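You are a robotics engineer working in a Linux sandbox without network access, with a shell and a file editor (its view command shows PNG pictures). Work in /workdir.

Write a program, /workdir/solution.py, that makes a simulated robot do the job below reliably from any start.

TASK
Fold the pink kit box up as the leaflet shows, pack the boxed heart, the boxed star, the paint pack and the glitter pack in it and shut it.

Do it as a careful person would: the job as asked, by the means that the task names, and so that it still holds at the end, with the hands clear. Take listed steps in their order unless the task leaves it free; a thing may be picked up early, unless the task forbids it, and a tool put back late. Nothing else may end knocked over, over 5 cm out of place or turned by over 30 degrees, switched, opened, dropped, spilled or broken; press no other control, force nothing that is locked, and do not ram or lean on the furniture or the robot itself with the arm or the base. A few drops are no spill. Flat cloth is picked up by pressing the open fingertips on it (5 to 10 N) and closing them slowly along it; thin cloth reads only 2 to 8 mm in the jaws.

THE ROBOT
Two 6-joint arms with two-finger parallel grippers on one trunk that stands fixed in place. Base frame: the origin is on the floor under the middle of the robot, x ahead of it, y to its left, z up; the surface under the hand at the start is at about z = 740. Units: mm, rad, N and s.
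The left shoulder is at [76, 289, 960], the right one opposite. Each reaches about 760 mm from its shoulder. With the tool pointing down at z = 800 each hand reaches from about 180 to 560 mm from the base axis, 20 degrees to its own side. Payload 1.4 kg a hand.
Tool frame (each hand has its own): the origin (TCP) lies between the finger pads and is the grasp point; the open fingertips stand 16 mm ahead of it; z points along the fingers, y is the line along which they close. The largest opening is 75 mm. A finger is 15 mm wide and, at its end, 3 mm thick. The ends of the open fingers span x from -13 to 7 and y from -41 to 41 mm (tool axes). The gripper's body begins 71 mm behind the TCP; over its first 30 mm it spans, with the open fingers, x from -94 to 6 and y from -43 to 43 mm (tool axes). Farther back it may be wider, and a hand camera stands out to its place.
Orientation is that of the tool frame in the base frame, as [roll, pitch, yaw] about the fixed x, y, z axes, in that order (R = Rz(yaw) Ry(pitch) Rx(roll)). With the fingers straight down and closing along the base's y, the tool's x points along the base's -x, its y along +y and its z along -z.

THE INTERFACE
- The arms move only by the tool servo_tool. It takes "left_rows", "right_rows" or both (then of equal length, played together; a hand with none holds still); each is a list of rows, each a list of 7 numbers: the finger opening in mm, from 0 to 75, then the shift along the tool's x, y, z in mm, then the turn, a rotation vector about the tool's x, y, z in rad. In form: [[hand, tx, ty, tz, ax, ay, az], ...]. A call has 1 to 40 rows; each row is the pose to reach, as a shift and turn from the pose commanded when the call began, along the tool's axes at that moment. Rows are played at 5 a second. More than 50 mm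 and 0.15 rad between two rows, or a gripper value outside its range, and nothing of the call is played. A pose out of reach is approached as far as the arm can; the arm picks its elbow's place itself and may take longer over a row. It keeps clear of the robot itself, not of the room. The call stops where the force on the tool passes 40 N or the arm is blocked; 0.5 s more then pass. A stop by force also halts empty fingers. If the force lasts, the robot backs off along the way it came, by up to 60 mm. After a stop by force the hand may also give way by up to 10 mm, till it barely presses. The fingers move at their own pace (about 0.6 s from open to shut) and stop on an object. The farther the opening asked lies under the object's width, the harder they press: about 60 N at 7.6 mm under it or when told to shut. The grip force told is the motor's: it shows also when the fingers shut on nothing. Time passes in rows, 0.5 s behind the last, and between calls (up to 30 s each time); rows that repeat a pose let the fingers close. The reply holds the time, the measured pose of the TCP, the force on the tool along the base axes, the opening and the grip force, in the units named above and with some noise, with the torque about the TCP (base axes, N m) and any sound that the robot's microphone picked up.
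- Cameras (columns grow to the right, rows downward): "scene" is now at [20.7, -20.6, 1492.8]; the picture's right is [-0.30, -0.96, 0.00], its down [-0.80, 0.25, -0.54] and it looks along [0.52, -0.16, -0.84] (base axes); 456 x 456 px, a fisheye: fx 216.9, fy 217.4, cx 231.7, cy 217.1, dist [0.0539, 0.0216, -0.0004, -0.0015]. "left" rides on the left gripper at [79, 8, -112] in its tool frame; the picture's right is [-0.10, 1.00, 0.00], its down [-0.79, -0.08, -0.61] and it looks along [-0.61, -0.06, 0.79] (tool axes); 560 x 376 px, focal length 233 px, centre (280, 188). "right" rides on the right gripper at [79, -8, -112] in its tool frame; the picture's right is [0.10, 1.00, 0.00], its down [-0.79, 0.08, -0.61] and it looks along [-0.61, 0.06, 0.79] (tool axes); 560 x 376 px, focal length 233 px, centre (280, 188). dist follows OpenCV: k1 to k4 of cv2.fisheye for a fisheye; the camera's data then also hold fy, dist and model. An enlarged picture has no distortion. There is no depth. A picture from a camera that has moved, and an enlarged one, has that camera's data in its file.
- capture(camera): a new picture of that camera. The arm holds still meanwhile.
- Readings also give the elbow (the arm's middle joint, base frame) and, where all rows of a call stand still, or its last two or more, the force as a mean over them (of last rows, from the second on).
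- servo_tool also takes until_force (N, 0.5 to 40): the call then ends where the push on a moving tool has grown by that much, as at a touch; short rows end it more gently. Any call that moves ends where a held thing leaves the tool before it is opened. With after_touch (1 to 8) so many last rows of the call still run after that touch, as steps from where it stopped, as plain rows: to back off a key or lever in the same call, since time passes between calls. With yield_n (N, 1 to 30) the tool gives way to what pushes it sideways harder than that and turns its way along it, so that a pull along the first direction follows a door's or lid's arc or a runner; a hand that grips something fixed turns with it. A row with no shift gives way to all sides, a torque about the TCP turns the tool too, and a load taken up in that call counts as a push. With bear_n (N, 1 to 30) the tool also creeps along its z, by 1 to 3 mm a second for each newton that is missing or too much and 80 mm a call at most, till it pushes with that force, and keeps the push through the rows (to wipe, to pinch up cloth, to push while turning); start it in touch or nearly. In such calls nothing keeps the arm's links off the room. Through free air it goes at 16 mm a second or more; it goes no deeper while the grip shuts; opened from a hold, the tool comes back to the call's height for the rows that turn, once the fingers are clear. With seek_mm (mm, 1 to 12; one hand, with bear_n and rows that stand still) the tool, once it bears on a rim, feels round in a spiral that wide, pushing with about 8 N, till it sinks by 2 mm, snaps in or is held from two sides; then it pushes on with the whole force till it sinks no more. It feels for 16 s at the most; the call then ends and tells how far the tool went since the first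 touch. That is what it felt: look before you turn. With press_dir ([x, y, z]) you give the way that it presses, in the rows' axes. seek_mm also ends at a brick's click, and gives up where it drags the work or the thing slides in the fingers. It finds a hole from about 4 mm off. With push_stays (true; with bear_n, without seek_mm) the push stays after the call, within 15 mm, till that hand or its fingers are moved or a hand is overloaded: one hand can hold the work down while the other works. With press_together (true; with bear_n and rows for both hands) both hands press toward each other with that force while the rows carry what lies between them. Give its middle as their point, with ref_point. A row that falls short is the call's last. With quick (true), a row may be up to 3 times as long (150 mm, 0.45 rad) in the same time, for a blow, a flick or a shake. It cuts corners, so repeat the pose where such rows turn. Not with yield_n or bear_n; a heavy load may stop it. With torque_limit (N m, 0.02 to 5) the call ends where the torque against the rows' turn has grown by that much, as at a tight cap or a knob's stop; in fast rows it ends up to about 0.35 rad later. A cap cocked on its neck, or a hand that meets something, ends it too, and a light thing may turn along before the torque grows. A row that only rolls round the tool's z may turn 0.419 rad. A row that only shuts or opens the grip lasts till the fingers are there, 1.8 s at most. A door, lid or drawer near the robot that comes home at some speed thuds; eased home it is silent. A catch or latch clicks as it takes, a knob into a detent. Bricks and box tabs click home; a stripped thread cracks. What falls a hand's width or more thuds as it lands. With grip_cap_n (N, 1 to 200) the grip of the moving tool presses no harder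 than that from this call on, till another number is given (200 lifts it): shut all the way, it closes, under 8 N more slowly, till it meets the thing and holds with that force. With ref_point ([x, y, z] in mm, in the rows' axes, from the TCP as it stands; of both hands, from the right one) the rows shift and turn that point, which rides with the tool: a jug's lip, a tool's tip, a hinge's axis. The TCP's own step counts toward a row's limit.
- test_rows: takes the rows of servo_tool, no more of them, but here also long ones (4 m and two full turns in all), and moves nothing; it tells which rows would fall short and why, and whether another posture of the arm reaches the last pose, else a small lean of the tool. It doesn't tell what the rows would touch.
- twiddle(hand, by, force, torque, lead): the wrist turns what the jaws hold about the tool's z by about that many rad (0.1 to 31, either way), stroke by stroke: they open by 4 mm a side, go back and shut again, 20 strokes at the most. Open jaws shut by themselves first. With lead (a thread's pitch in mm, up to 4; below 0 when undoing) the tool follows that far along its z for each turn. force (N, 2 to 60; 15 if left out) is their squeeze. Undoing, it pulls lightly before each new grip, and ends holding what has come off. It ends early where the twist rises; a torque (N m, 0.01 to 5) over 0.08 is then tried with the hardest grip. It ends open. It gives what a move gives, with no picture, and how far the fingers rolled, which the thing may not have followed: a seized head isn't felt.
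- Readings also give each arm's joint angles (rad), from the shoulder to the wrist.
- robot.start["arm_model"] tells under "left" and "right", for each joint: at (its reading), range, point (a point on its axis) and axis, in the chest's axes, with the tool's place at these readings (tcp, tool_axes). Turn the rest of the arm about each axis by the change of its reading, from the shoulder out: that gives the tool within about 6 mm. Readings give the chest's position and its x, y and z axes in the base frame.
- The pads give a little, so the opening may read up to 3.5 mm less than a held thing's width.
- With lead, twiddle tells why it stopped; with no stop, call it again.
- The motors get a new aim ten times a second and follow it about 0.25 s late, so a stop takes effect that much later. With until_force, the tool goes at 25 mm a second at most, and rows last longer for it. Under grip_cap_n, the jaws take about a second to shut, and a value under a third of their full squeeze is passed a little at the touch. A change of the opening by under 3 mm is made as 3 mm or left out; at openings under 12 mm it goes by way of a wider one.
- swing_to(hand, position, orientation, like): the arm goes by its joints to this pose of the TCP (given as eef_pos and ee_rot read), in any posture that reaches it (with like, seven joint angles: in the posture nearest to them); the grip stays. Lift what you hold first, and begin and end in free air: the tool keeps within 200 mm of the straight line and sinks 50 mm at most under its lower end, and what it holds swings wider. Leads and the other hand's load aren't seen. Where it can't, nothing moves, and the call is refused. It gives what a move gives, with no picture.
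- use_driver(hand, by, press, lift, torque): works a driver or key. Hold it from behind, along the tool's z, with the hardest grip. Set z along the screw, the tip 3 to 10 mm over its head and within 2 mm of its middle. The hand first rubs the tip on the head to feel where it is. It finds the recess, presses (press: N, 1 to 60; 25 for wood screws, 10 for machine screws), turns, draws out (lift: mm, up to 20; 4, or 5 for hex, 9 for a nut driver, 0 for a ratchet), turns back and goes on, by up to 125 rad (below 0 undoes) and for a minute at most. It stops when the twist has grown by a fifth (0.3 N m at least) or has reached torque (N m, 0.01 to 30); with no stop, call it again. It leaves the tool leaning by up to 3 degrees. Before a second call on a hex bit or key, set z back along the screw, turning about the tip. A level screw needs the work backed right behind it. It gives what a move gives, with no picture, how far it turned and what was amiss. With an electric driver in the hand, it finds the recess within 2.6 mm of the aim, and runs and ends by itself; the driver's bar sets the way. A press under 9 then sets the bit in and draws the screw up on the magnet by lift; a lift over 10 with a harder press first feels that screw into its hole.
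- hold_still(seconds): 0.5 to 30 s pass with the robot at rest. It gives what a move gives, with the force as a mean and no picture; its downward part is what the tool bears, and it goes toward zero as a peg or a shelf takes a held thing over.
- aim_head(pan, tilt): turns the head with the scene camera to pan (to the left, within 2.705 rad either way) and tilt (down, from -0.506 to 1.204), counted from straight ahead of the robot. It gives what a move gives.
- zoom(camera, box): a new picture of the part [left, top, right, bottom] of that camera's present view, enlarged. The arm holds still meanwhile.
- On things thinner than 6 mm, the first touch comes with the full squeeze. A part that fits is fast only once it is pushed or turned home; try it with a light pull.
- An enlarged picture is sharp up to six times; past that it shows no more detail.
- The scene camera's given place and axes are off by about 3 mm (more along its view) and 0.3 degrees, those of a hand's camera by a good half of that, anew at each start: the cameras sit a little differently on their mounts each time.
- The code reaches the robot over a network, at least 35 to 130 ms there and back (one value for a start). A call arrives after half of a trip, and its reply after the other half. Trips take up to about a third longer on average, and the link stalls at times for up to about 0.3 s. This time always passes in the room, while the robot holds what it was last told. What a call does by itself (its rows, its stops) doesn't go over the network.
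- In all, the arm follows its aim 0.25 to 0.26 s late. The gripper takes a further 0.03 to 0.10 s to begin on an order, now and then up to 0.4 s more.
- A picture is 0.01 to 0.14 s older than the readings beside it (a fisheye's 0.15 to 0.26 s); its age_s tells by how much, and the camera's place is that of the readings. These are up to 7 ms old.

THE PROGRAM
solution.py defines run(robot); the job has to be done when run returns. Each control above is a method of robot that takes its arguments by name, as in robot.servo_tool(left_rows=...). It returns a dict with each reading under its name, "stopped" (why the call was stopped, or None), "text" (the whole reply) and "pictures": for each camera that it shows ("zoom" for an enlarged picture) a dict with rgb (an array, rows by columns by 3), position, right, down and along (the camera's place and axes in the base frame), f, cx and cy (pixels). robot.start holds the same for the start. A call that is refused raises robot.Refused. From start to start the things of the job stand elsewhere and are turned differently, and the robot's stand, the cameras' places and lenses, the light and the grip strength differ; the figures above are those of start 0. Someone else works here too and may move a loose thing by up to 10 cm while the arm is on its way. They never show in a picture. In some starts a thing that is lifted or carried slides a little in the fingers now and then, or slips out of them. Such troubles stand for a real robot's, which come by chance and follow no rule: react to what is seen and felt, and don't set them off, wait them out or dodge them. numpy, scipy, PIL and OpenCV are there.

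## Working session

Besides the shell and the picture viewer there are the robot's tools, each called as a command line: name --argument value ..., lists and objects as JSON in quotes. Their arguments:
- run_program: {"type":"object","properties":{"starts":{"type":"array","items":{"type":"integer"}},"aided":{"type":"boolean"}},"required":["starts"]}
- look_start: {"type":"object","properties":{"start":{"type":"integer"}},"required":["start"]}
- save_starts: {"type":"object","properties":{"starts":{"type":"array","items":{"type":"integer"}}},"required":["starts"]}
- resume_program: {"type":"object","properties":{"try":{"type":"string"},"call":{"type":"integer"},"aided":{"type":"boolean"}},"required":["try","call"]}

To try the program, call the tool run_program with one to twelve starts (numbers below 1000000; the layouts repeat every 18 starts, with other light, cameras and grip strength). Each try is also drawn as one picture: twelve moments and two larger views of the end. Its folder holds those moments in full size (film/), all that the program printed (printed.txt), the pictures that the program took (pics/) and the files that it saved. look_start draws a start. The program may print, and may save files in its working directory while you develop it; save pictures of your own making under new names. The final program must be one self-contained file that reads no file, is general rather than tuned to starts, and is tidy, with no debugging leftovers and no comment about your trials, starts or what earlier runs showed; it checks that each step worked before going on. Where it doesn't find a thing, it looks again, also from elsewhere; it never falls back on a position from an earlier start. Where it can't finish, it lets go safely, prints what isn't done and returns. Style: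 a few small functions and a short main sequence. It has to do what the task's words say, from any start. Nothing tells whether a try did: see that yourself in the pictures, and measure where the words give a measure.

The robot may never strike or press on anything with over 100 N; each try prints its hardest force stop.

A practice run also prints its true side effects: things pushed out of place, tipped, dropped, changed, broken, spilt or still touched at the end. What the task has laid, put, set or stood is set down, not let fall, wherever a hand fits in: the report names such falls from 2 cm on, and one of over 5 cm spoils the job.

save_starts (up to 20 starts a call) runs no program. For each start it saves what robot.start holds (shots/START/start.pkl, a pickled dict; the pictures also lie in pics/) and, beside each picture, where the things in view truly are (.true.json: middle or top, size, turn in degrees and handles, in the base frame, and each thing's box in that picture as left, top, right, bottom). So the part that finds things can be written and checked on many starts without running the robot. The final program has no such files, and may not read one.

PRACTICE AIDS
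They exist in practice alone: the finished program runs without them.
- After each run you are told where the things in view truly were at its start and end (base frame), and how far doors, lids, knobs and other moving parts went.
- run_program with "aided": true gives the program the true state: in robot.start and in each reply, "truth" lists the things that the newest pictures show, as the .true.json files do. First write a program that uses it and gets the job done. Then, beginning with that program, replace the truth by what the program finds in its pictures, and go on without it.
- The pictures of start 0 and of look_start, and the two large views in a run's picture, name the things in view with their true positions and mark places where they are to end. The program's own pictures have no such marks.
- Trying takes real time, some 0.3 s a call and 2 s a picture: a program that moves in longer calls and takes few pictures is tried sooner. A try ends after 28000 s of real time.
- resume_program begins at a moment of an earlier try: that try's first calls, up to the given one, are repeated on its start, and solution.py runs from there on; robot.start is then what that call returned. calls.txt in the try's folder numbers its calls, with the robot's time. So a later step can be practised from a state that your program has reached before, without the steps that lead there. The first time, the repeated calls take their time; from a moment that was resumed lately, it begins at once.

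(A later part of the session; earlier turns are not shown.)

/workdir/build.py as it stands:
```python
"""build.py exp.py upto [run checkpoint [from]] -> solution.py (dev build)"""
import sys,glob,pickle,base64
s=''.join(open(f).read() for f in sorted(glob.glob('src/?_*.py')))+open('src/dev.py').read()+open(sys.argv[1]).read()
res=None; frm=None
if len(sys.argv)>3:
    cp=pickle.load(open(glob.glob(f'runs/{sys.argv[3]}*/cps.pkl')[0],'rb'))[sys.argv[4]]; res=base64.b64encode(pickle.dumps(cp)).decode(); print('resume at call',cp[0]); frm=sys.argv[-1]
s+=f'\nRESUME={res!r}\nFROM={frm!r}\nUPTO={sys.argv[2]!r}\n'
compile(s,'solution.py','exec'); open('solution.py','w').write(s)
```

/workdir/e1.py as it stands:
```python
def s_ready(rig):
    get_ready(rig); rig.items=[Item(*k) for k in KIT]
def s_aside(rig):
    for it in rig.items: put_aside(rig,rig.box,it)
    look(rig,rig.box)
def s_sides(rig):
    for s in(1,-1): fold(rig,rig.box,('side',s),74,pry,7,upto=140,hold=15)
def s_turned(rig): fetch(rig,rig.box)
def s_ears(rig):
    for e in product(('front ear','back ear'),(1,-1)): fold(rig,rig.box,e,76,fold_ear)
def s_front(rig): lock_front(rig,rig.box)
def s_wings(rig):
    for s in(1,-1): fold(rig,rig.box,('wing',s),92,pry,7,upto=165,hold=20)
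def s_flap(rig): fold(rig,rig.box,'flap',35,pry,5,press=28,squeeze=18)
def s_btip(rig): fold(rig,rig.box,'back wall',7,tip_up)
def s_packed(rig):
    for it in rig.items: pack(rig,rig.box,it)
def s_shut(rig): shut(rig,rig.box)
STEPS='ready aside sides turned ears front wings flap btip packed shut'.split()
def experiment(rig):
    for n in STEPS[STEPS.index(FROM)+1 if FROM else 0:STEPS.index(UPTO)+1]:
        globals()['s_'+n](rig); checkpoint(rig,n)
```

run_program --starts '[0,1,3,8,9,11,15,16]' --aided true

```text
start 0: the program ran to its end; ended at 1174 s after 513 calls; force stops 0; side effects: none; picture: runs/045_start0/film.png
truly, at the start (base frame, mm): pink kit box middle [411.0, 4.0, 741.0], turned 71.0 degrees; boxed heart middle [322.0, 235.0, 748.0], turned -110.0 degrees; pink kit box inside top [409.0, 4.0, 743.0], turned 71.0 degrees; boxed star middle [510.0, 234.0, 748.0], turned -174.0 degrees; paint pack middle [509.0, -190.0, 748.0], turned 133.0 degrees; glitter pack middle [289.0, -423.0, 748.0], turned -175.0 degrees; pink kit box back wall middle [331.0, 31.0, 741.0], turned to -0.0 degrees (shut 90.0, open 0.0); pink kit box right back ear middle [368.0, 134.0, 741.0], turned to 0.0 degrees (shut 90.0, open 0.0); pink kit box lid middle [257.0, 58.0, 741.0], turned to -0.0 degrees (shut 90.0, open 0.0); pink kit box right lid wing middle [287.0, 151.0, 741.0], turned to 0.0 degrees (shut 90.0, open 0.0); pink kit box right side middle [447.0, 107.0, 741.0], turned to 0.0 degrees (shut 90.0, open 0.0); pink kit box left back ear middle [296.0, -72.0, 741.0], turned to 0.0 degrees (shut 90.0, open 0.0); pink kit box lid flap middle [187.0, 82.0, 741.0], turned to 0.0 degrees (shut 90.0, open 0.0); pink kit box left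 side middle [375.0, -99.0, 741.0], turned to 0.0 degrees (shut 90.0, open 0.0); pink kit box left lid wing middle [222.0, -35.0, 741.0], turned to 0.0 degrees (shut 90.0, open 0.0); pink kit box left front ear middle [457.0, -128.0, 741.0], turned to -0.0 degrees (shut 90.0, open 0.0)
truly, at the end (base frame, mm): pink kit box middle [364.0, -7.0, 741.0], turned 176.0 degrees; boxed heart middle [398.0, -31.0, 751.0], turned 176.0 degrees; pink kit box inside top [364.0, -9.0, 743.0], turned 176.0 degrees; boxed star middle [325.0, -30.0, 751.0], turned -2.0 degrees; paint pack middle [394.0, 12.0, 751.0], turned 176.0 degrees; pink kit box back wall middle [359.0, -70.0, 764.0], turned to 87.2 degrees (shut 90.0, open 0.0); pink kit box wall top middle [369.0, 51.0, 787.0], turned to 89.8 degrees (shut 90.0, open 0.0); pink kit box front wall middle [369.0, 55.0, 764.0], turned to 89.3 degrees (shut 90.0, open 0.0); pink kit box left back ear middle [421.0, -70.0, 764.0], turned to 89.3 degrees (shut 90.0, open 0.0); pink kit box inner wall middle [368.0, 48.0, 764.0], turned to 89.3 degrees (shut 90.0, open 0.0); pink kit box lid flap middle [368.0, 43.0, 769.0], turned to 86.9 degrees (shut 90.0, open 0.0); pink kit box lid middle [364.0, -14.0, 787.0], turned to 92.6 degrees (shut 90.0, open 0.0); pink kit box right lid wing middle [283.0, -5.0, 770.0], turned to 95.0 degrees (shut 90.0, open 0.0); pink kit box right side middle [278.0, 0.0, 764.0], turned to 89.8 degrees (shut 90.0, open 0.0); pink kit box left lid wing middle [443.0, -18.0, 770.0], turned to 97.4 degrees (shut 90.0, open 0.0); pink kit box left side middle [451.0, -14.0, 764.0], turned to 89.2 degrees (shut 90.0, open 0.0)
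truly, parts that move: pink kit box back wall turns from 90 (shut) to 0 (open) degrees: -0 at the start, -1.8 to 90.6 on the way, 87.2 at the end; pink kit box right back ear turns from 90 (shut) to 0 (open) degrees: 0 at the start, -1.8 to 143.9 on the way, 89.4 at the end; pink kit box lid turns from 90 (shut) to 0 (open) degrees: -0 at the start, -0.3 to 92.6 on the way, 92.6 at the end; pink kit box right lid wing turns from 90 (shut) to 0 (open) degrees: 0 at the start, 0 to 160 on the way, 95 at the end; pink kit box right side turns from 90 (shut) to 0 (open) degrees: 0 at the start, 0 to 135.2 on the way, 89.8 at the end; pink kit box left back ear turns from 90 (shut) to 0 (open) degrees: 0 at the start, -9.9 to 144.6 on the way, 89.3 at the end; pink kit box lid flap turns from 90 (shut) to 0 (open) degrees: 0 at the start, 0 to 96.3 on the way, 86.9 at the end; pink kit box left side turns from 90 (shut) to 0 (open) degrees: 0 at the start, 0 to 139.2 on the way, 89.2 at the end
Trouble while rolling the front wall: a move was stopped: stopped in row 3 (left hand): the arm was blocked; the commanded pose is now the measured one.

start 1: the program ran to its end; ended at 797 s after 341 calls; force stops 1, the hardest at 40 N; side effects: none; picture: runs/045_start1/film.png
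truly, at the start (base frame, mm): pink kit box middle [414.0, -51.0, 741.0], turned 54.0 degrees; boxed heart middle [556.0, 202.0, 748.0], turned -63.0 degrees; pink kit box inside top [413.0, -50.0, 743.0], turned 54.0 degrees; boxed star middle [399.0, 227.0, 748.0], turned -178.0 degrees; paint pack middle [433.0, -296.0, 748.0], turned 114.0 degrees; glitter pack middle [567.0, -229.0, 748.0], turned 44.0 degrees; pink kit box right lid wing middle [337.0, 126.0, 741.0], turned to 0.0 degrees (shut 90.0, open 0.0); pink kit box left side middle [350.0, -139.0, 741.0], turned to 0.0 degrees (shut 90.0, open 0.0); pink kit box left front ear middle [421.0, -190.0, 741.0], turned to -0.0 degrees (shut 90.0, open 0.0); pink kit box right back ear middle [410.0, 86.0, 741.0], turned to 0.0 degrees (shut 90.0, open 0.0); pink kit box left back ear middle [283.0, -90.0, 741.0], turned to 0.0 degrees (shut 90.0, open 0.0); pink kit box lid middle [282.0, 45.0, 741.0], turned to -0.0 degrees (shut 90.0, open 0.0); pink kit box lid flap middle [222.0, 88.0, 741.0], turned to -0.0 degrees (shut 90.0, open 0.0); pink kit box back wall middle [346.0, -1.0, 741.0], turned to -0.0 degrees (shut 90.0, open 0.0); pink kit box front wall middle [483.0, -100.0, 741.0], turned to -0.0 degrees (shut 90.0, open 0.0); pink kit box right side middle [478.0, 38.0, 741.0], turned to -0.0 degrees (shut 90.0, open 0.0)
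truly, at the end (base frame, mm): pink kit box middle [384.0, 0.0, 741.0], turned 179.0 degrees; boxed heart middle [506.0, 255.0, 748.0], turned -1.0 degrees; pink kit box inside top [384.0, -2.0, 743.0], turned 179.0 degrees; boxed star middle [366.0, 301.0, 748.0], turned 180.0 degrees; paint pack middle [397.0, -380.0, 748.0], turned 179.0 degrees; glitter pack middle [501.0, -359.0, 748.0], turned 0.0 degrees; pink kit box lid flap middle [381.0, -238.0, 742.0], turned to 0.1 degrees (shut 90.0, open 0.0); pink kit box right lid wing middle [284.0, -165.0, 742.0], turned to 0.3 degrees (shut 90.0, open 0.0); pink kit box lid middle [382.0, -163.0, 742.0], turned to -0.0 degrees (shut 90.0, open 0.0); pink kit box wall top middle [385.0, 102.0, 753.0], turned to 154.8 degrees (shut 90.0, open 0.0); pink kit box right front ear middle [317.0, 61.0, 773.0], turned to 85.9 degrees (shut 90.0, open 0.0); pink kit box right back ear middle [313.0, -59.0, 771.0], turned to 85.6 degrees (shut 90.0, open 0.0); pink kit box left lid wing middle [481.0, -167.0, 742.0], turned to 0.2 degrees (shut 90.0, open 0.0); pink kit box front wall middle [385.0, 83.0, 747.0], turned to 13.7 degrees (shut 90.0, open 0.0); pink kit box inner wall middle [385.0, 77.0, 749.0], turned to 22.8 degrees (shut 90.0, open 0.0); pink kit box back wall middle [383.0, -84.0, 742.0], turned to 0.0 degrees (shut 90.0, open 0.0)
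truly, parts that move: pink kit box right lid wing turns from 90 (shut) to 0 (open) degrees: 0 at the start, 0 to 0.3 on the way, 0.3 at the end; pink kit box left side turns from 90 (shut) to 0 (open) degrees: 0 at the start, 0 to 129.5 on the way, 69.8 at the end; pink kit box left front ear turns from 90 (shut) to 0 (open) degrees: -0 at the start, -0.1 to 144.2 on the way, 88.6 at the end; pink kit box right back ear turns from 90 (shut) to 0 (open) degrees: 0 at the start, -5.2 to 144.7 on the way, 85.6 at the end; pink kit box left back ear turns from 90 (shut) to 0 (open) degrees: 0 at the start, 0 to 144.6 on the way, 85.4 at the end; pink kit box lid turns from 90 (shut) to 0 (open) degrees: -0 at the start, -0.3 to 1.6 on the way, -0 at the end; pink kit box lid flap turns from 90 (shut) to 0 (open) degrees: -0 at the start, -0 to 0.2 on the way, 0.1 at the end; pink kit box back wall turns from 90 (shut) to 0 (open) degrees: -0 at the start, -2.2 to 0.8 on the way, 0 at the end
Trouble while folding the side: a move was stopped: stopped in row 22 (right hand): the arm was blocked (hand on something outside); the commanded pose is now the measured one.
Trouble while folding the side: a move was stopped: stopped in row 22 (right hand): the arm was blocked (hand on something outside); the commanded pose is now the measured one.
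Trouble while rolling the front wall: a move was stopped: stopped in row 8 (left hand): the arm was blocked (hand on something outside); the commanded pose is now the measured one.
ERROR Failed('rolling the front wall did not work')

start 3: the program ran to its end; ended at 1355 s after 599 calls; force stops 6, the hardest at 48 N; side effects: none; picture: runs/045_start3/film.png
truly, at the start (base frame, mm): pink kit box middle [470.0, 31.0, 741.0], turned -100.0 degrees; boxed heart middle [357.0, 209.0, 748.0], turned 54.0 degrees; pink kit box inside top [472.0, 30.0, 743.0], turned -100.0 degrees; boxed star middle [522.0, 324.0, 748.0], turned -94.0 degrees; paint pack middle [374.0, -143.0, 748.0], turned -27.0 degrees; glitter pack middle [480.0, -254.0, 748.0], turned -73.0 degrees; pink kit box inner wall middle [337.0, 55.0, 741.0], turned to 0.0 degrees (shut 90.0, open 0.0); pink kit box left front ear middle [404.0, 153.0, 741.0], turned to -0.0 degrees (shut 90.0, open 0.0); pink kit box right front ear middle [365.0, -61.0, 741.0], turned to -0.0 degrees (shut 90.0, open 0.0); pink kit box wall top middle [362.0, 50.0, 741.0], turned to -0.0 degrees (shut 90.0, open 0.0); pink kit box front wall middle [387.0, 46.0, 741.0], turned to -0.0 degrees (shut 90.0, open 0.0); pink kit box right side middle [451.0, -77.0, 741.0], turned to 0.0 degrees (shut 90.0, open 0.0); pink kit box left side middle [489.0, 138.0, 741.0], turned to 0.0 degrees (shut 90.0, open 0.0); pink kit box right back ear middle [533.0, -91.0, 741.0], turned to 0.0 degrees (shut 90.0, open 0.0); pink kit box left back ear middle [572.0, 123.0, 741.0], turned to 0.0 degrees (shut 90.0, open 0.0); pink kit box back wall middle [553.0, 16.0, 741.0], turned to -0.0 degrees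 (shut 90.0, open 0.0)
truly, at the end (base frame, mm): pink kit box middle [387.0, 126.0, 741.0], turned -180.0 degrees; boxed heart middle [418.0, 105.0, 751.0], turned -179.0 degrees; pink kit box inside top [387.0, 125.0, 743.0], turned -180.0 degrees; boxed star middle [349.0, 119.0, 751.0], turned 172.0 degrees; paint pack middle [410.0, 150.0, 751.0], turned -8.0 degrees; glitter pack middle [341.0, 159.0, 751.0], turned -10.0 degrees; pink kit box inner wall middle [387.0, 204.0, 793.0], turned to 53.9 degrees (shut 90.0, open 0.0); pink kit box right front ear middle [326.0, 186.0, 768.0], turned to 85.6 degrees (shut 90.0, open 0.0); pink kit box front wall middle [387.0, 204.0, 757.0], turned to 43.1 degrees (shut 90.0, open 0.0); pink kit box right side middle [298.0, 126.0, 764.0], turned to 82.5 degrees (shut 90.0, open 0.0); pink kit box left front ear middle [486.0, 187.0, 775.0], turned to 85.2 degrees (shut 90.0, open 0.0); pink kit box lid flap middle [389.0, -100.0, 790.0], turned to 41.7 degrees (shut 90.0, open 0.0); end wall middle [388.0, -580.0, 762.0], turned -87.0 degrees; pink kit box right back ear middle [323.0, 63.0, 767.0], turned to 78.8 degrees (shut 90.0, open 0.0); end wall middle [458.0, -580.0, 762.0], turned -93.0 degrees; pink kit box right lid wing middle [306.0, -34.0, 778.0], turned to 89.2 degrees (shut 90.0, open 0.0)
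truly, parts that move: pink kit box inner wall turns from 90 (shut) to 0 (open) degrees: 0 at the start, 0 to 108.1 on the way, 53.9 at the end; pink kit box left front ear turns from 90 (shut) to 0 (open) degrees: -0 at the start, -2.4 to 143.8 on the way, 85.2 at the end; pink kit box right front ear turns from 90 (shut) to 0 (open) degrees: -0 at the start, -9.1 to 144.6 on the way, 85.6 at the end; pink kit box wall top turns from 90 (shut) to 0 (open) degrees: -0 at the start, -0.3 to 93.4 on the way, 44.7 at the end; pink kit box front wall turns from 90 (shut) to 0 (open) degrees: -0 at the start, -2.6 to 90.7 on the way, 43.1 at the end; pink kit box right side turns from 90 (shut) to 0 (open) degrees: 0 at the start, 0 to 138.8 on the way, 82.5 at the end; pink kit box left side turns from 90 (shut) to 0 (open) degrees: 0 at the start, -0.2 to 135.6 on the way, 17.6 at the end; pink kit box right back ear turns from 90 (shut) to 0 (open) degrees: 0 at the start, -9.1 to 144.2 on the way, 78.8 at the end
Trouble while folding the side: a move was stopped: stopped in row 8 (left hand): the arm was blocked (hand on something outside); the commanded pose is now the measured one.
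Trouble while rolling the front wall: a move was stopped: stopped in row 3 (left hand): the arm was blocked; the commanded pose is now the measured one.
Trouble while packing the boxed heart: the boxed heart is gone.
Trouble while shutting the lid: a move was stopped: stopped in row 8 (right hand): the force on the tool passed its limit at 43 N (the readings are from after the stop); the commanded pose is now the measured one.
ERROR Failed('shutting the lid did not work')

start 8: the program ran to its end; ended at 1184 s after 508 calls; force stops 4, the hardest at 40 N; side effects: none; picture: runs/045_start8/film.png
truly, at the start (base frame, mm): pink kit box middle [373.0, 9.0, 741.0], turned -87.0 degrees; boxed heart middle [361.0, 209.0, 748.0], turned 75.0 degrees; pink kit box inside top [375.0, 9.0, 743.0], turned -87.0 degrees; boxed star middle [572.0, 210.0, 748.0], turned -112.0 degrees; paint pack middle [297.0, -260.0, 748.0], turned 64.0 degrees; glitter pack middle [399.0, -236.0, 748.0], turned -81.0 degrees; pink kit box right front ear middle [292.0, -105.0, 741.0], turned to -0.0 degrees (shut 90.0, open 0.0); pink kit box right side middle [379.0, -100.0, 741.0], turned to 0.0 degrees (shut 90.0, open 0.0); pink kit box front wall middle [289.0, 4.0, 741.0], turned to -0.0 degrees (shut 90.0, open 0.0); pink kit box wall top middle [263.0, 3.0, 741.0], turned to -0.0 degrees (shut 90.0, open 0.0); pink kit box inner wall middle [238.0, 2.0, 741.0], turned to 0.0 degrees (shut 90.0, open 0.0); pink kit box right back ear middle [463.0, -96.0, 741.0], turned to 0.0 degrees (shut 90.0, open 0.0); pink kit box back wall middle [458.0, 13.0, 741.0], turned to -0.0 degrees (shut 90.0, open 0.0); pink kit box right lid wing middle [544.0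, -81.0, 741.0], turned to 0.0 degrees (shut 90.0, open 0.0); pink kit box left front ear middle [281.0, 113.0, 741.0], turned to -0.0 degrees (shut 90.0, open 0.0); pink kit box left side middle [368.0, 118.0, 741.0], turned to 0.0 degrees (shut 90.0, open 0.0)
truly, at the end (base frame, mm): pink kit box middle [378.0, -3.0, 741.0], turned 179.0 degrees; pink kit box inside top [378.0, -5.0, 743.0], turned 179.0 degrees; boxed star middle [342.0, -25.0, 751.0], turned 0.0 degrees; pink kit box wall top middle [379.0, 55.0, 787.0], turned to 89.5 degrees (shut 90.0, open 0.0); pink kit box back wall middle [377.0, -66.0, 764.0], turned to 87.2 degrees (shut 90.0, open 0.0); pink kit box front wall middle [379.0, 58.0, 764.0], turned to 89.3 degrees (shut 90.0, open 0.0); pink kit box inner wall middle [379.0, 51.0, 764.0], turned to 89.6 degrees (shut 90.0, open 0.0); pink kit box lid flap middle [378.0, 47.0, 769.0], turned to 86.8 degrees (shut 90.0, open 0.0); end wall middle [288.0, -680.0, 762.0], turned -87.0 degrees; pink kit box right lid wing middle [298.0, -7.0, 770.0], turned to 96.0 degrees (shut 90.0, open 0.0); pink kit box lid middle [378.0, -11.0, 787.0], turned to 92.7 degrees (shut 90.0, open 0.0); end wall middle [358.0, -680.0, 762.0], turned -93.0 degrees; pink kit box right side middle [291.0, -3.0, 764.0], turned to 89.6 degrees (shut 90.0, open 0.0); long wall middle [438.0, -665.0, 762.0], turned -92.0 degrees; pink kit box left lid wing middle [458.0, -9.0, 770.0], turned to 96.8 degrees (shut 90.0, open 0.0)
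truly, parts that move: pink kit box right front ear turns from 90 (shut) to 0 (open) degrees: -0 at the start, -7.9 to 144.2 on the way, 89.6 at the end; pink kit box right side turns from 90 (shut) to 0 (open) degrees: 0 at the start, 0 to 138.3 on the way, 89.6 at the end; pink kit box front wall turns from 90 (shut) to 0 (open) degrees: -0 at the start, -0.5 to 90.7 on the way, 89.3 at the end; pink kit box wall top turns from 90 (shut) to 0 (open) degrees: -0 at the start, -0.3 to 95.8 on the way, 89.5 at the end; pink kit box inner wall turns from 90 (shut) to 0 (open) degrees: 0 at the start, 0 to 100.4 on the way, 89.6 at the end; pink kit box right back ear turns from 90 (shut) to 0 (open) degrees: 0 at the start, -7.9 to 144.4 on the way, 89.4 at the end; pink kit box back wall turns from 90 (shut) to 0 (open) degrees: -0 at the start, -2.7 to 90.6 on the way, 87.2 at the end; pink kit box right lid wing turns from 90 (shut) to 0 (open) degrees: 0 at the start, 0 to 160.9 on the way, 96 at the end
Trouble while packing the paint pack: the paint pack is not in the fingers.

start 9: the program ran to its end; ended at 1147 s after 509 calls; force stops 0; side effects: none; picture: runs/045_start9/film.png
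truly, at the start (base frame, mm): pink kit box middle [346.0, -91.0, 741.0], turned -84.0 degrees; boxed heart middle [474.0, 109.0, 748.0], turned -154.0 degrees; pink kit box inside top [348.0, -91.0, 743.0], turned -84.0 degrees; boxed star middle [569.0, 128.0, 748.0], turned -19.0 degrees; paint pack middle [273.0, -337.0, 748.0], turned -90.0 degrees; glitter pack middle [379.0, -300.0, 748.0], turned 113.0 degrees; pink kit box right side middle [357.0, -200.0, 741.0], turned to 0.0 degrees (shut 90.0, open 0.0); pink kit box right front ear middle [271.0, -208.0, 741.0], turned to -0.0 degrees (shut 90.0, open 0.0); pink kit box right back ear middle [440.0, -191.0, 741.0], turned to 0.0 degrees (shut 90.0, open 0.0); pink kit box front wall middle [262.0, -100.0, 741.0], turned to -0.0 degrees (shut 90.0, open 0.0); pink kit box wall top middle [236.0, -102.0, 741.0], turned to -0.0 degrees (shut 90.0, open 0.0); pink kit box inner wall middle [211.0, -105.0, 741.0], turned to -0.0 degrees (shut 90.0, open 0.0); pink kit box right lid wing middle [521.0, -173.0, 741.0], turned to 0.0 degrees (shut 90.0, open 0.0); pink kit box back wall middle [430.0, -83.0, 741.0], turned to -0.0 degrees (shut 90.0, open 0.0); pink kit box lid middle [509.0, -75.0, 741.0], turned to -0.0 degrees (shut 90.0, open 0.0); pink kit box left side middle [335.0, 17.0, 741.0], turned to 0.0 degrees (shut 90.0, open 0.0)
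truly, at the end (base frame, mm): pink kit box middle [363.0, 4.0, 741.0], turned 173.0 degrees; pink kit box inside top [363.0, 2.0, 743.0], turned 173.0 degrees; boxed star middle [326.0, -9.0, 751.0], turned 174.0 degrees; pink kit box wall top middle [370.0, 62.0, 787.0], turned to 89.1 degrees (shut 90.0, open 0.0); pink kit box back wall middle [356.0, -59.0, 764.0], turned to 87.2 degrees (shut 90.0, open 0.0); pink kit box front wall middle [370.0, 65.0, 764.0], turned to 89.3 degrees (shut 90.0, open 0.0); pink kit box inner wall middle [370.0, 58.0, 764.0], turned to 90.0 degrees (shut 90.0, open 0.0); pink kit box lid flap middle [369.0, 54.0, 768.0], turned to 86.5 degrees (shut 90.0, open 0.0); pink kit box lid middle [363.0, -3.0, 786.0], turned to 93.0 degrees (shut 90.0, open 0.0); pink kit box right side middle [277.0, 14.0, 764.0], turned to 89.8 degrees (shut 90.0, open 0.0); pink kit box right lid wing middle [283.0, 8.0, 770.0], turned to 95.3 degrees (shut 90.0, open 0.0); pink kit box left lid wing middle [443.0, -10.0, 770.0], turned to 95.5 degrees (shut 90.0, open 0.0); pink kit box left side middle [450.0, -6.0, 764.0], turned to 89.2 degrees (shut 90.0, open 0.0); end wall middle [288.0, -730.0, 762.0], turned -87.0 degrees
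truly, parts that move: pink kit box right side turns from 90 (shut) to 0 (open) degrees: 0 at the start, 0 to 139.2 on the way, 89.8 at the end; pink kit box right front ear turns from 90 (shut) to 0 (open) degrees: -0 at the start, -9.9 to 144.3 on the way, 89.6 at the end; pink kit box right back ear turns from 90 (shut) to 0 (open) degrees: 0 at the start, -9.9 to 144 on the way, 89.4 at the end; pink kit box front wall turns from 90 (shut) to 0 (open) degrees: -0 at the start, -1.2 to 90.6 on the way, 89.3 at the end; pink kit box wall top turns from 90 (shut) to 0 (open) degrees: -0 at the start, -0.3 to 90.8 on the way, 89.1 at the end; pink kit box inner wall turns from 90 (shut) to 0 (open) degrees: -0 at the start, -0 to 108.8 on the way, 90 at the end; pink kit box right lid wing turns from 90 (shut) to 0 (open) degrees: 0 at the start, 0 to 161.4 on the way, 95.3 at the end; pink kit box back wall turns from 90 (shut) to 0 (open) degrees: -0 at the start, -4.7 to 90.6 on the way, 87.2 at the end
Trouble while packing the paint pack: the right hand does not reach [526.  79. 854.].
Trouble while packing the paint pack: something is in the item's way.

start 11: the program ran to its end; ended at 1045 s after 410 calls; force stops 2, the hardest at 40 N; side effects: none; picture: runs/045_start11/film.png
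truly, at the start (base frame, mm): pink kit box middle [408.0, -2.0, 741.0], turned -127.0 degrees; boxed heart middle [246.0, 257.0, 748.0], turned -73.0 degrees; pink kit box inside top [409.0, -3.0, 743.0], turned -127.0 degrees; boxed star middle [471.0, 282.0, 748.0], turned 9.0 degrees; paint pack middle [491.0, -351.0, 748.0], turned -104.0 degrees; glitter pack middle [348.0, -369.0, 748.0], turned 136.0 degrees; pink kit box right side middle [342.0, -89.0, 741.0], turned to 0.0 degrees (shut 90.0, open 0.0); pink kit box right back ear middle [409.0, -139.0, 741.0], turned to 0.0 degrees (shut 90.0, open 0.0); pink kit box right front ear middle [273.0, -36.0, 741.0], turned to -0.0 degrees (shut 90.0, open 0.0); pink kit box right lid wing middle [481.0, -180.0, 741.0], turned to 0.0 degrees (shut 90.0, open 0.0); pink kit box back wall middle [475.0, -52.0, 741.0], turned to -0.0 degrees (shut 90.0, open 0.0); pink kit box front wall middle [341.0, 49.0, 741.0], turned to -0.0 degrees (shut 90.0, open 0.0); pink kit box wall top middle [320.0, 65.0, 741.0], turned to -0.0 degrees (shut 90.0, open 0.0); pink kit box inner wall middle [299.0, 80.0, 741.0], turned to 0.0 degrees (shut 90.0, open 0.0); pink kit box lid middle [538.0, -100.0, 741.0], turned to -0.0 degrees (shut 90.0, open 0.0); pink kit box left side middle [474.0, 86.0, 741.0], turned to 0.0 degrees (shut 90.0, open 0.0)
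truly, at the end (base frame, mm): pink kit box middle [366.0, 5.0, 741.0], turned 178.0 degrees; boxed heart middle [246.0, 257.0, 748.0], turned -73.0 degrees; pink kit box inside top [366.0, 3.0, 743.0], turned 178.0 degrees; boxed star middle [471.0, 282.0, 748.0], turned 9.0 degrees; paint pack middle [392.0, 29.0, 751.0], turned 179.0 degrees; glitter pack middle [321.0, 31.0, 751.0], turned 179.0 degrees; pink kit box lid flap middle [359.0, -217.0, 797.0], turned to 51.0 degrees (shut 90.0, open 0.0); pink kit box right lid wing middle [281.0, -151.0, 783.0], turned to 96.5 degrees (shut 90.0, open 0.0); pink kit box lid middle [361.0, -155.0, 767.0], turned to -0.1 degrees (shut 90.0, open 0.0); pink kit box left lid wing middle [440.0, -156.0, 783.0], turned to 97.9 degrees (shut 90.0, open 0.0); pink kit box inner wall middle [368.0, 86.0, 792.0], turned to 44.2 degrees (shut 90.0, open 0.0); pink kit box wall top middle [369.0, 102.0, 773.0], turned to 52.1 degrees (shut 90.0, open 0.0); pink kit box right front ear middle [307.0, 68.0, 767.0], turned to 84.8 degrees (shut 90.0, open 0.0); pink kit box front wall middle [368.0, 84.0, 755.0], turned to 37.9 degrees (shut 90.0, open 0.0); pink kit box right back ear middle [300.0, -53.0, 766.0], turned to 85.4 degrees (shut 90.0, open 0.0); pink kit box back wall middle [363.0, -79.0, 747.0], turned to 14.5 degrees (shut 90.0, open 0.0)
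truly, parts that move: pink kit box right side turns from 90 (shut) to 0 (open) degrees: 0 at the start, 0 to 141.5 on the way, 84.6 at the end; pink kit box right back ear turns from 90 (shut) to 0 (open) degrees: 0 at the start, -14.8 to 143.7 on the way, 85.4 at the end; pink kit box right front ear turns from 90 (shut) to 0 (open) degrees: -0 at the start, -14.8 to 144 on the way, 84.8 at the end; pink kit box right lid wing turns from 90 (shut) to 0 (open) degrees: 0 at the start, 0 to 161.4 on the way, 96.5 at the end; pink kit box back wall turns from 90 (shut) to 0 (open) degrees: -0 at the start, -3.8 to 39.4 on the way, 14.5 at the end; pink kit box front wall turns from 90 (shut) to 0 (open) degrees: -0 at the start, -1.6 to 90.6 on the way, 37.9 at the end; pink kit box wall top turns from 90 (shut) to 0 (open) degrees: -0 at the start, -0.3 to 97.3 on the way, 52.1 at the end; pink kit box inner wall turns from 90 (shut) to 0 (open) degrees: 0 at the start, 0 to 71.9 on the way, 44.2 at the end
Trouble while rolling the front wall: a move was stopped: stopped in row 4 (left hand): the arm was blocked; the commanded pose is now the measured one.
Trouble while packing the boxed heart: a move was stopped: out of reach.
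Trouble while packing the boxed heart: a move was stopped: out of reach.
Trouble while packing the boxed heart: a move was stopped: out of reach.
Trouble while packing the boxed heart: a move was stopped: out of reach.
Trouble while packing the boxed heart: a move was stopped: out of reach.
ERROR Failed('packing the boxed heart did not work')

start 15: the program ran to its end; ended at 149 s after 95 calls; force stops 0; side effects: none; picture: runs/045_start15/film.png
truly, at the start (base frame, mm): pink kit box middle [451.0, 178.0, 741.0], turned -69.0 degrees; boxed heart middle [317.0, 328.0, 748.0], turned 168.0 degrees; pink kit box inside top [453.0, 179.0, 743.0], turned -69.0 degrees; boxed star middle [529.0, 428.0, 748.0], turned 49.0 degrees; paint pack middle [322.0, -116.0, 748.0], turned -161.0 degrees; glitter pack middle [491.0, -28.0, 748.0], turned 86.0 degrees; pink kit box left front ear middle [331.0, 248.0, 741.0], turned to -0.0 degrees (shut 90.0, open 0.0); pink kit box right front ear middle [410.0, 45.0, 741.0], turned to -0.0 degrees (shut 90.0, open 0.0); pink kit box inner wall middle [325.0, 129.0, 741.0], turned to 0.0 degrees (shut 90.0, open 0.0); pink kit box left side middle [412.0, 280.0, 741.0], turned to 0.0 degrees (shut 90.0, open 0.0); pink kit box wall top middle [349.0, 138.0, 741.0], turned to -0.0 degrees (shut 90.0, open 0.0); pink kit box front wall middle [373.0, 147.0, 741.0], turned to -0.0 degrees (shut 90.0, open 0.0); pink kit box left back ear middle [490.0, 310.0, 741.0], turned to 0.0 degrees (shut 90.0, open 0.0); pink kit box right side middle [491.0, 76.0, 741.0], turned to 0.0 degrees (shut 90.0, open 0.0); pink kit box back wall middle [530.0, 209.0, 741.0], turned to -0.0 degrees (shut 90.0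, open 0.0); pink kit box left lid wing middle [570.0, 330.0, 741.0], turned to 0.0 degrees (shut 90.0, open 0.0)
truly, at the end (base frame, mm): pink kit box middle [451.0, 178.0, 741.0], turned -69.0 degrees; boxed heart middle [317.0, 328.0, 748.0], turned 168.0 degrees; pink kit box inside top [453.0, 179.0, 743.0], turned -69.0 degrees; boxed star middle [529.0, 428.0, 748.0], turned 49.0 degrees; paint pack middle [301.0, -344.0, 748.0], turned -180.0 degrees; glitter pack middle [491.0, -28.0, 748.0], turned 86.0 degrees; pink kit box left front ear middle [331.0, 248.0, 741.0], turned to -0.0 degrees (shut 90.0, open 0.0); pink kit box left side middle [412.0, 280.0, 741.0], turned to 0.0 degrees (shut 90.0, open 0.0); end wall middle [338.0, -530.0, 762.0], turned -87.0 degrees; end wall middle [408.0, -530.0, 762.0], turned -93.0 degrees; pink kit box left back ear middle [490.0, 310.0, 741.0], turned to 0.0 degrees (shut 90.0, open 0.0); pink kit box wall top middle [349.0, 138.0, 741.0], turned to -0.0 degrees (shut 90.0, open 0.0); pink kit box front wall middle [373.0, 147.0, 741.0], turned to -0.0 degrees (shut 90.0, open 0.0); pink kit box inner wall middle [325.0, 129.0, 741.0], turned to 0.0 degrees (shut 90.0, open 0.0); long wall middle [488.0, -515.0, 762.0], turned -92.0 degrees; pink kit box back wall middle [530.0, 209.0, 741.0], turned to -0.0 degrees (shut 90.0, open 0.0)
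truly, parts that move: pink kit box left front ear turns from 90 (shut) to 0 (open) degrees: -0 at the start, -0 to -0 on the way, -0 at the end; pink kit box right front ear turns from 90 (shut) to 0 (open) degrees: -0 at the start, -0 to -0 on the way, -0 at the end; pink kit box inner wall turns from 90 (shut) to 0 (open) degrees: 0 at the start, 0 to 0 on the way, 0 at the end; pink kit box left side turns from 90 (shut) to 0 (open) degrees: 0 at the start, 0 to 0 on the way, 0 at the end; pink kit box wall top turns from 90 (shut) to 0 (open) degrees: -0 at the start, -0 to -0 on the way, -0 at the end; pink kit box front wall turns from 90 (shut) to 0 (open) degrees: -0 at the start, -0 to -0 on the way, -0 at the end; pink kit box left back ear turns from 90 (shut) to 0 (open) degrees: 0 at the start, 0 to 0 on the way, 0 at the end; pink kit box right side turns from 90 (shut) to 0 (open) degrees: 0 at the start, 0 to 0 on the way, 0 at the end
Trouble while moving the paint pack aside: the right hand does not reach [449. 179. 762.].
Trouble while moving the paint pack aside: the right hand does not reach [449. 179. 762.].
ERROR Failed('moving the paint pack aside did not work')

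start 16: the program ran to its end; ended at 102 s after 71 calls; force stops 0; side effects: none; picture: runs/045_start16/film.png
truly, at the start (base frame, mm): pink kit box middle [409.0, 42.0, 741.0], turned -105.0 degrees; boxed heart middle [553.0, 238.0, 748.0], turned -28.0 degrees; pink kit box inside top [410.0, 42.0, 743.0], turned -105.0 degrees; boxed star middle [434.0, 252.0, 748.0], turned 8.0 degrees; paint pack middle [598.0, -223.0, 748.0], turned 0.0 degrees; glitter pack middle [496.0, -169.0, 748.0], turned -29.0 degrees; pink kit box right front ear middle [297.0, -40.0, 741.0], turned to -0.0 degrees (shut 90.0, open 0.0); pink kit box right side middle [380.0, -63.0, 741.0], turned to 0.0 degrees (shut 90.0, open 0.0); pink kit box right back ear middle [461.0, -85.0, 741.0], turned to 0.0 degrees (shut 90.0, open 0.0); pink kit box front wall middle [327.0, 64.0, 741.0], turned to -0.0 degrees (shut 90.0, open 0.0); pink kit box wall top middle [302.0, 71.0, 741.0], turned to -0.0 degrees (shut 90.0, open 0.0); pink kit box inner wall middle [278.0, 77.0, 741.0], turned to -0.0 degrees (shut 90.0, open 0.0); pink kit box back wall middle [490.0, 20.0, 741.0], turned to -0.0 degrees (shut 90.0, open 0.0); pink kit box right lid wing middle [543.0, -96.0, 741.0], turned to 0.0 degrees (shut 90.0, open 0.0); pink kit box lid middle [566.0, 0.0, 741.0], turned to -0.0 degrees (shut 90.0, open 0.0); pink kit box left front ear middle [353.0, 170.0, 741.0], turned to -0.0 degrees (shut 90.0, open 0.0)
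truly, at the end (base frame, mm): pink kit box middle [409.0, 42.0, 741.0], turned -105.0 degrees; boxed heart middle [553.0, 238.0, 748.0], turned -28.0 degrees; pink kit box inside top [410.0, 42.0, 743.0], turned -105.0 degrees; boxed star middle [434.0, 252.0, 748.0], turned 8.0 degrees; paint pack middle [598.0, -223.0, 748.0], turned 0.0 degrees; glitter pack middle [496.0, -169.0, 748.0], turned -29.0 degrees; pink kit box left front ear middle [353.0, 170.0, 741.0], turned to -0.0 degrees (shut 90.0, open 0.0); pink kit box left side middle [437.0, 148.0, 741.0], turned to 0.0 degrees (shut 90.0, open 0.0); end wall middle [338.0, -630.0, 762.0], turned -87.0 degrees; pink kit box inner wall middle [278.0, 77.0, 741.0], turned to -0.0 degrees (shut 90.0, open 0.0); pink kit box wall top middle [302.0, 71.0, 741.0], turned to -0.0 degrees (shut 90.0, open 0.0); pink kit box front wall middle [327.0, 64.0, 741.0], turned to -0.0 degrees (shut 90.0, open 0.0); end wall middle [408.0, -630.0, 762.0], turned -93.0 degrees; pink kit box right side middle [380.0, -63.0, 741.0], turned to 0.0 degrees (shut 90.0, open 0.0); pink kit box right front ear middle [297.0, -40.0, 741.0], turned to -0.0 degrees (shut 90.0, open 0.0); pink kit box right back ear middle [461.0, -85.0, 741.0], turned to 0.0 degrees (shut 90.0, open 0.0)
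truly, parts that move: pink kit box right front ear turns from 90 (shut) to 0 (open) degrees: -0 at the start, -0 to -0 on the way, -0 at the end; pink kit box right side turns from 90 (shut) to 0 (open) degrees: 0 at the start, 0 to 0 on the way, 0 at the end; pink kit box right back ear turns from 90 (shut) to 0 (open) degrees: 0 at the start, 0 to 0 on the way, 0 at the end; pink kit box front wall turns from 90 (shut) to 0 (open) degrees: -0 at the start, -0 to -0 on the way, -0 at the end; pink kit box wall top turns from 90 (shut) to 0 (open) degrees: -0 at the start, -0 to -0 on the way, -0 at the end; pink kit box inner wall turns from 90 (shut) to 0 (open) degrees: -0 at the start, -0 to -0 on the way, -0 at the end; pink kit box back wall turns from 90 (shut) to 0 (open) degrees: -0 at the start, -0 to -0 on the way, -0 at the end; pink kit box right lid wing turns from 90 (shut) to 0 (open) degrees: 0 at the start, 0 to 0 on the way, 0 at the end
ERROR Failed('the right arm could not be calibrated')
```

```bash
cd /workdir; ls; wc -l src/*.py e1.py build.py
```

```text
an.py
build.py
cal.pkl
cal0.py
cal1.py
ds.pkl
ds.py
e1.py
e2.py
e3.py
ed.py
fr.py
kin.py
lg.py
lib.py
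lib0.py
pics
rec.py
rect.py
runs
sheet.py
shots
solution.py
src
src_old
st.py
start0
t10.py
t2.py
t3.py
t4.py
t5.py
t6.py
t7.py
t8.py
t9.py
t_fit.py
todo
top.py
v
  166 src/a_base.py
  129 src/b_move.py
  110 src/c_box.py
  172 src/d_see.py
  118 src/d_true.py
   75 src/dev.py
  241 src/e_fold.py
  129 src/f_pack.py
   59 src/g_shut.py
   83 src/h_main.py
   22 e1.py
    8 build.py
 1312 total
```

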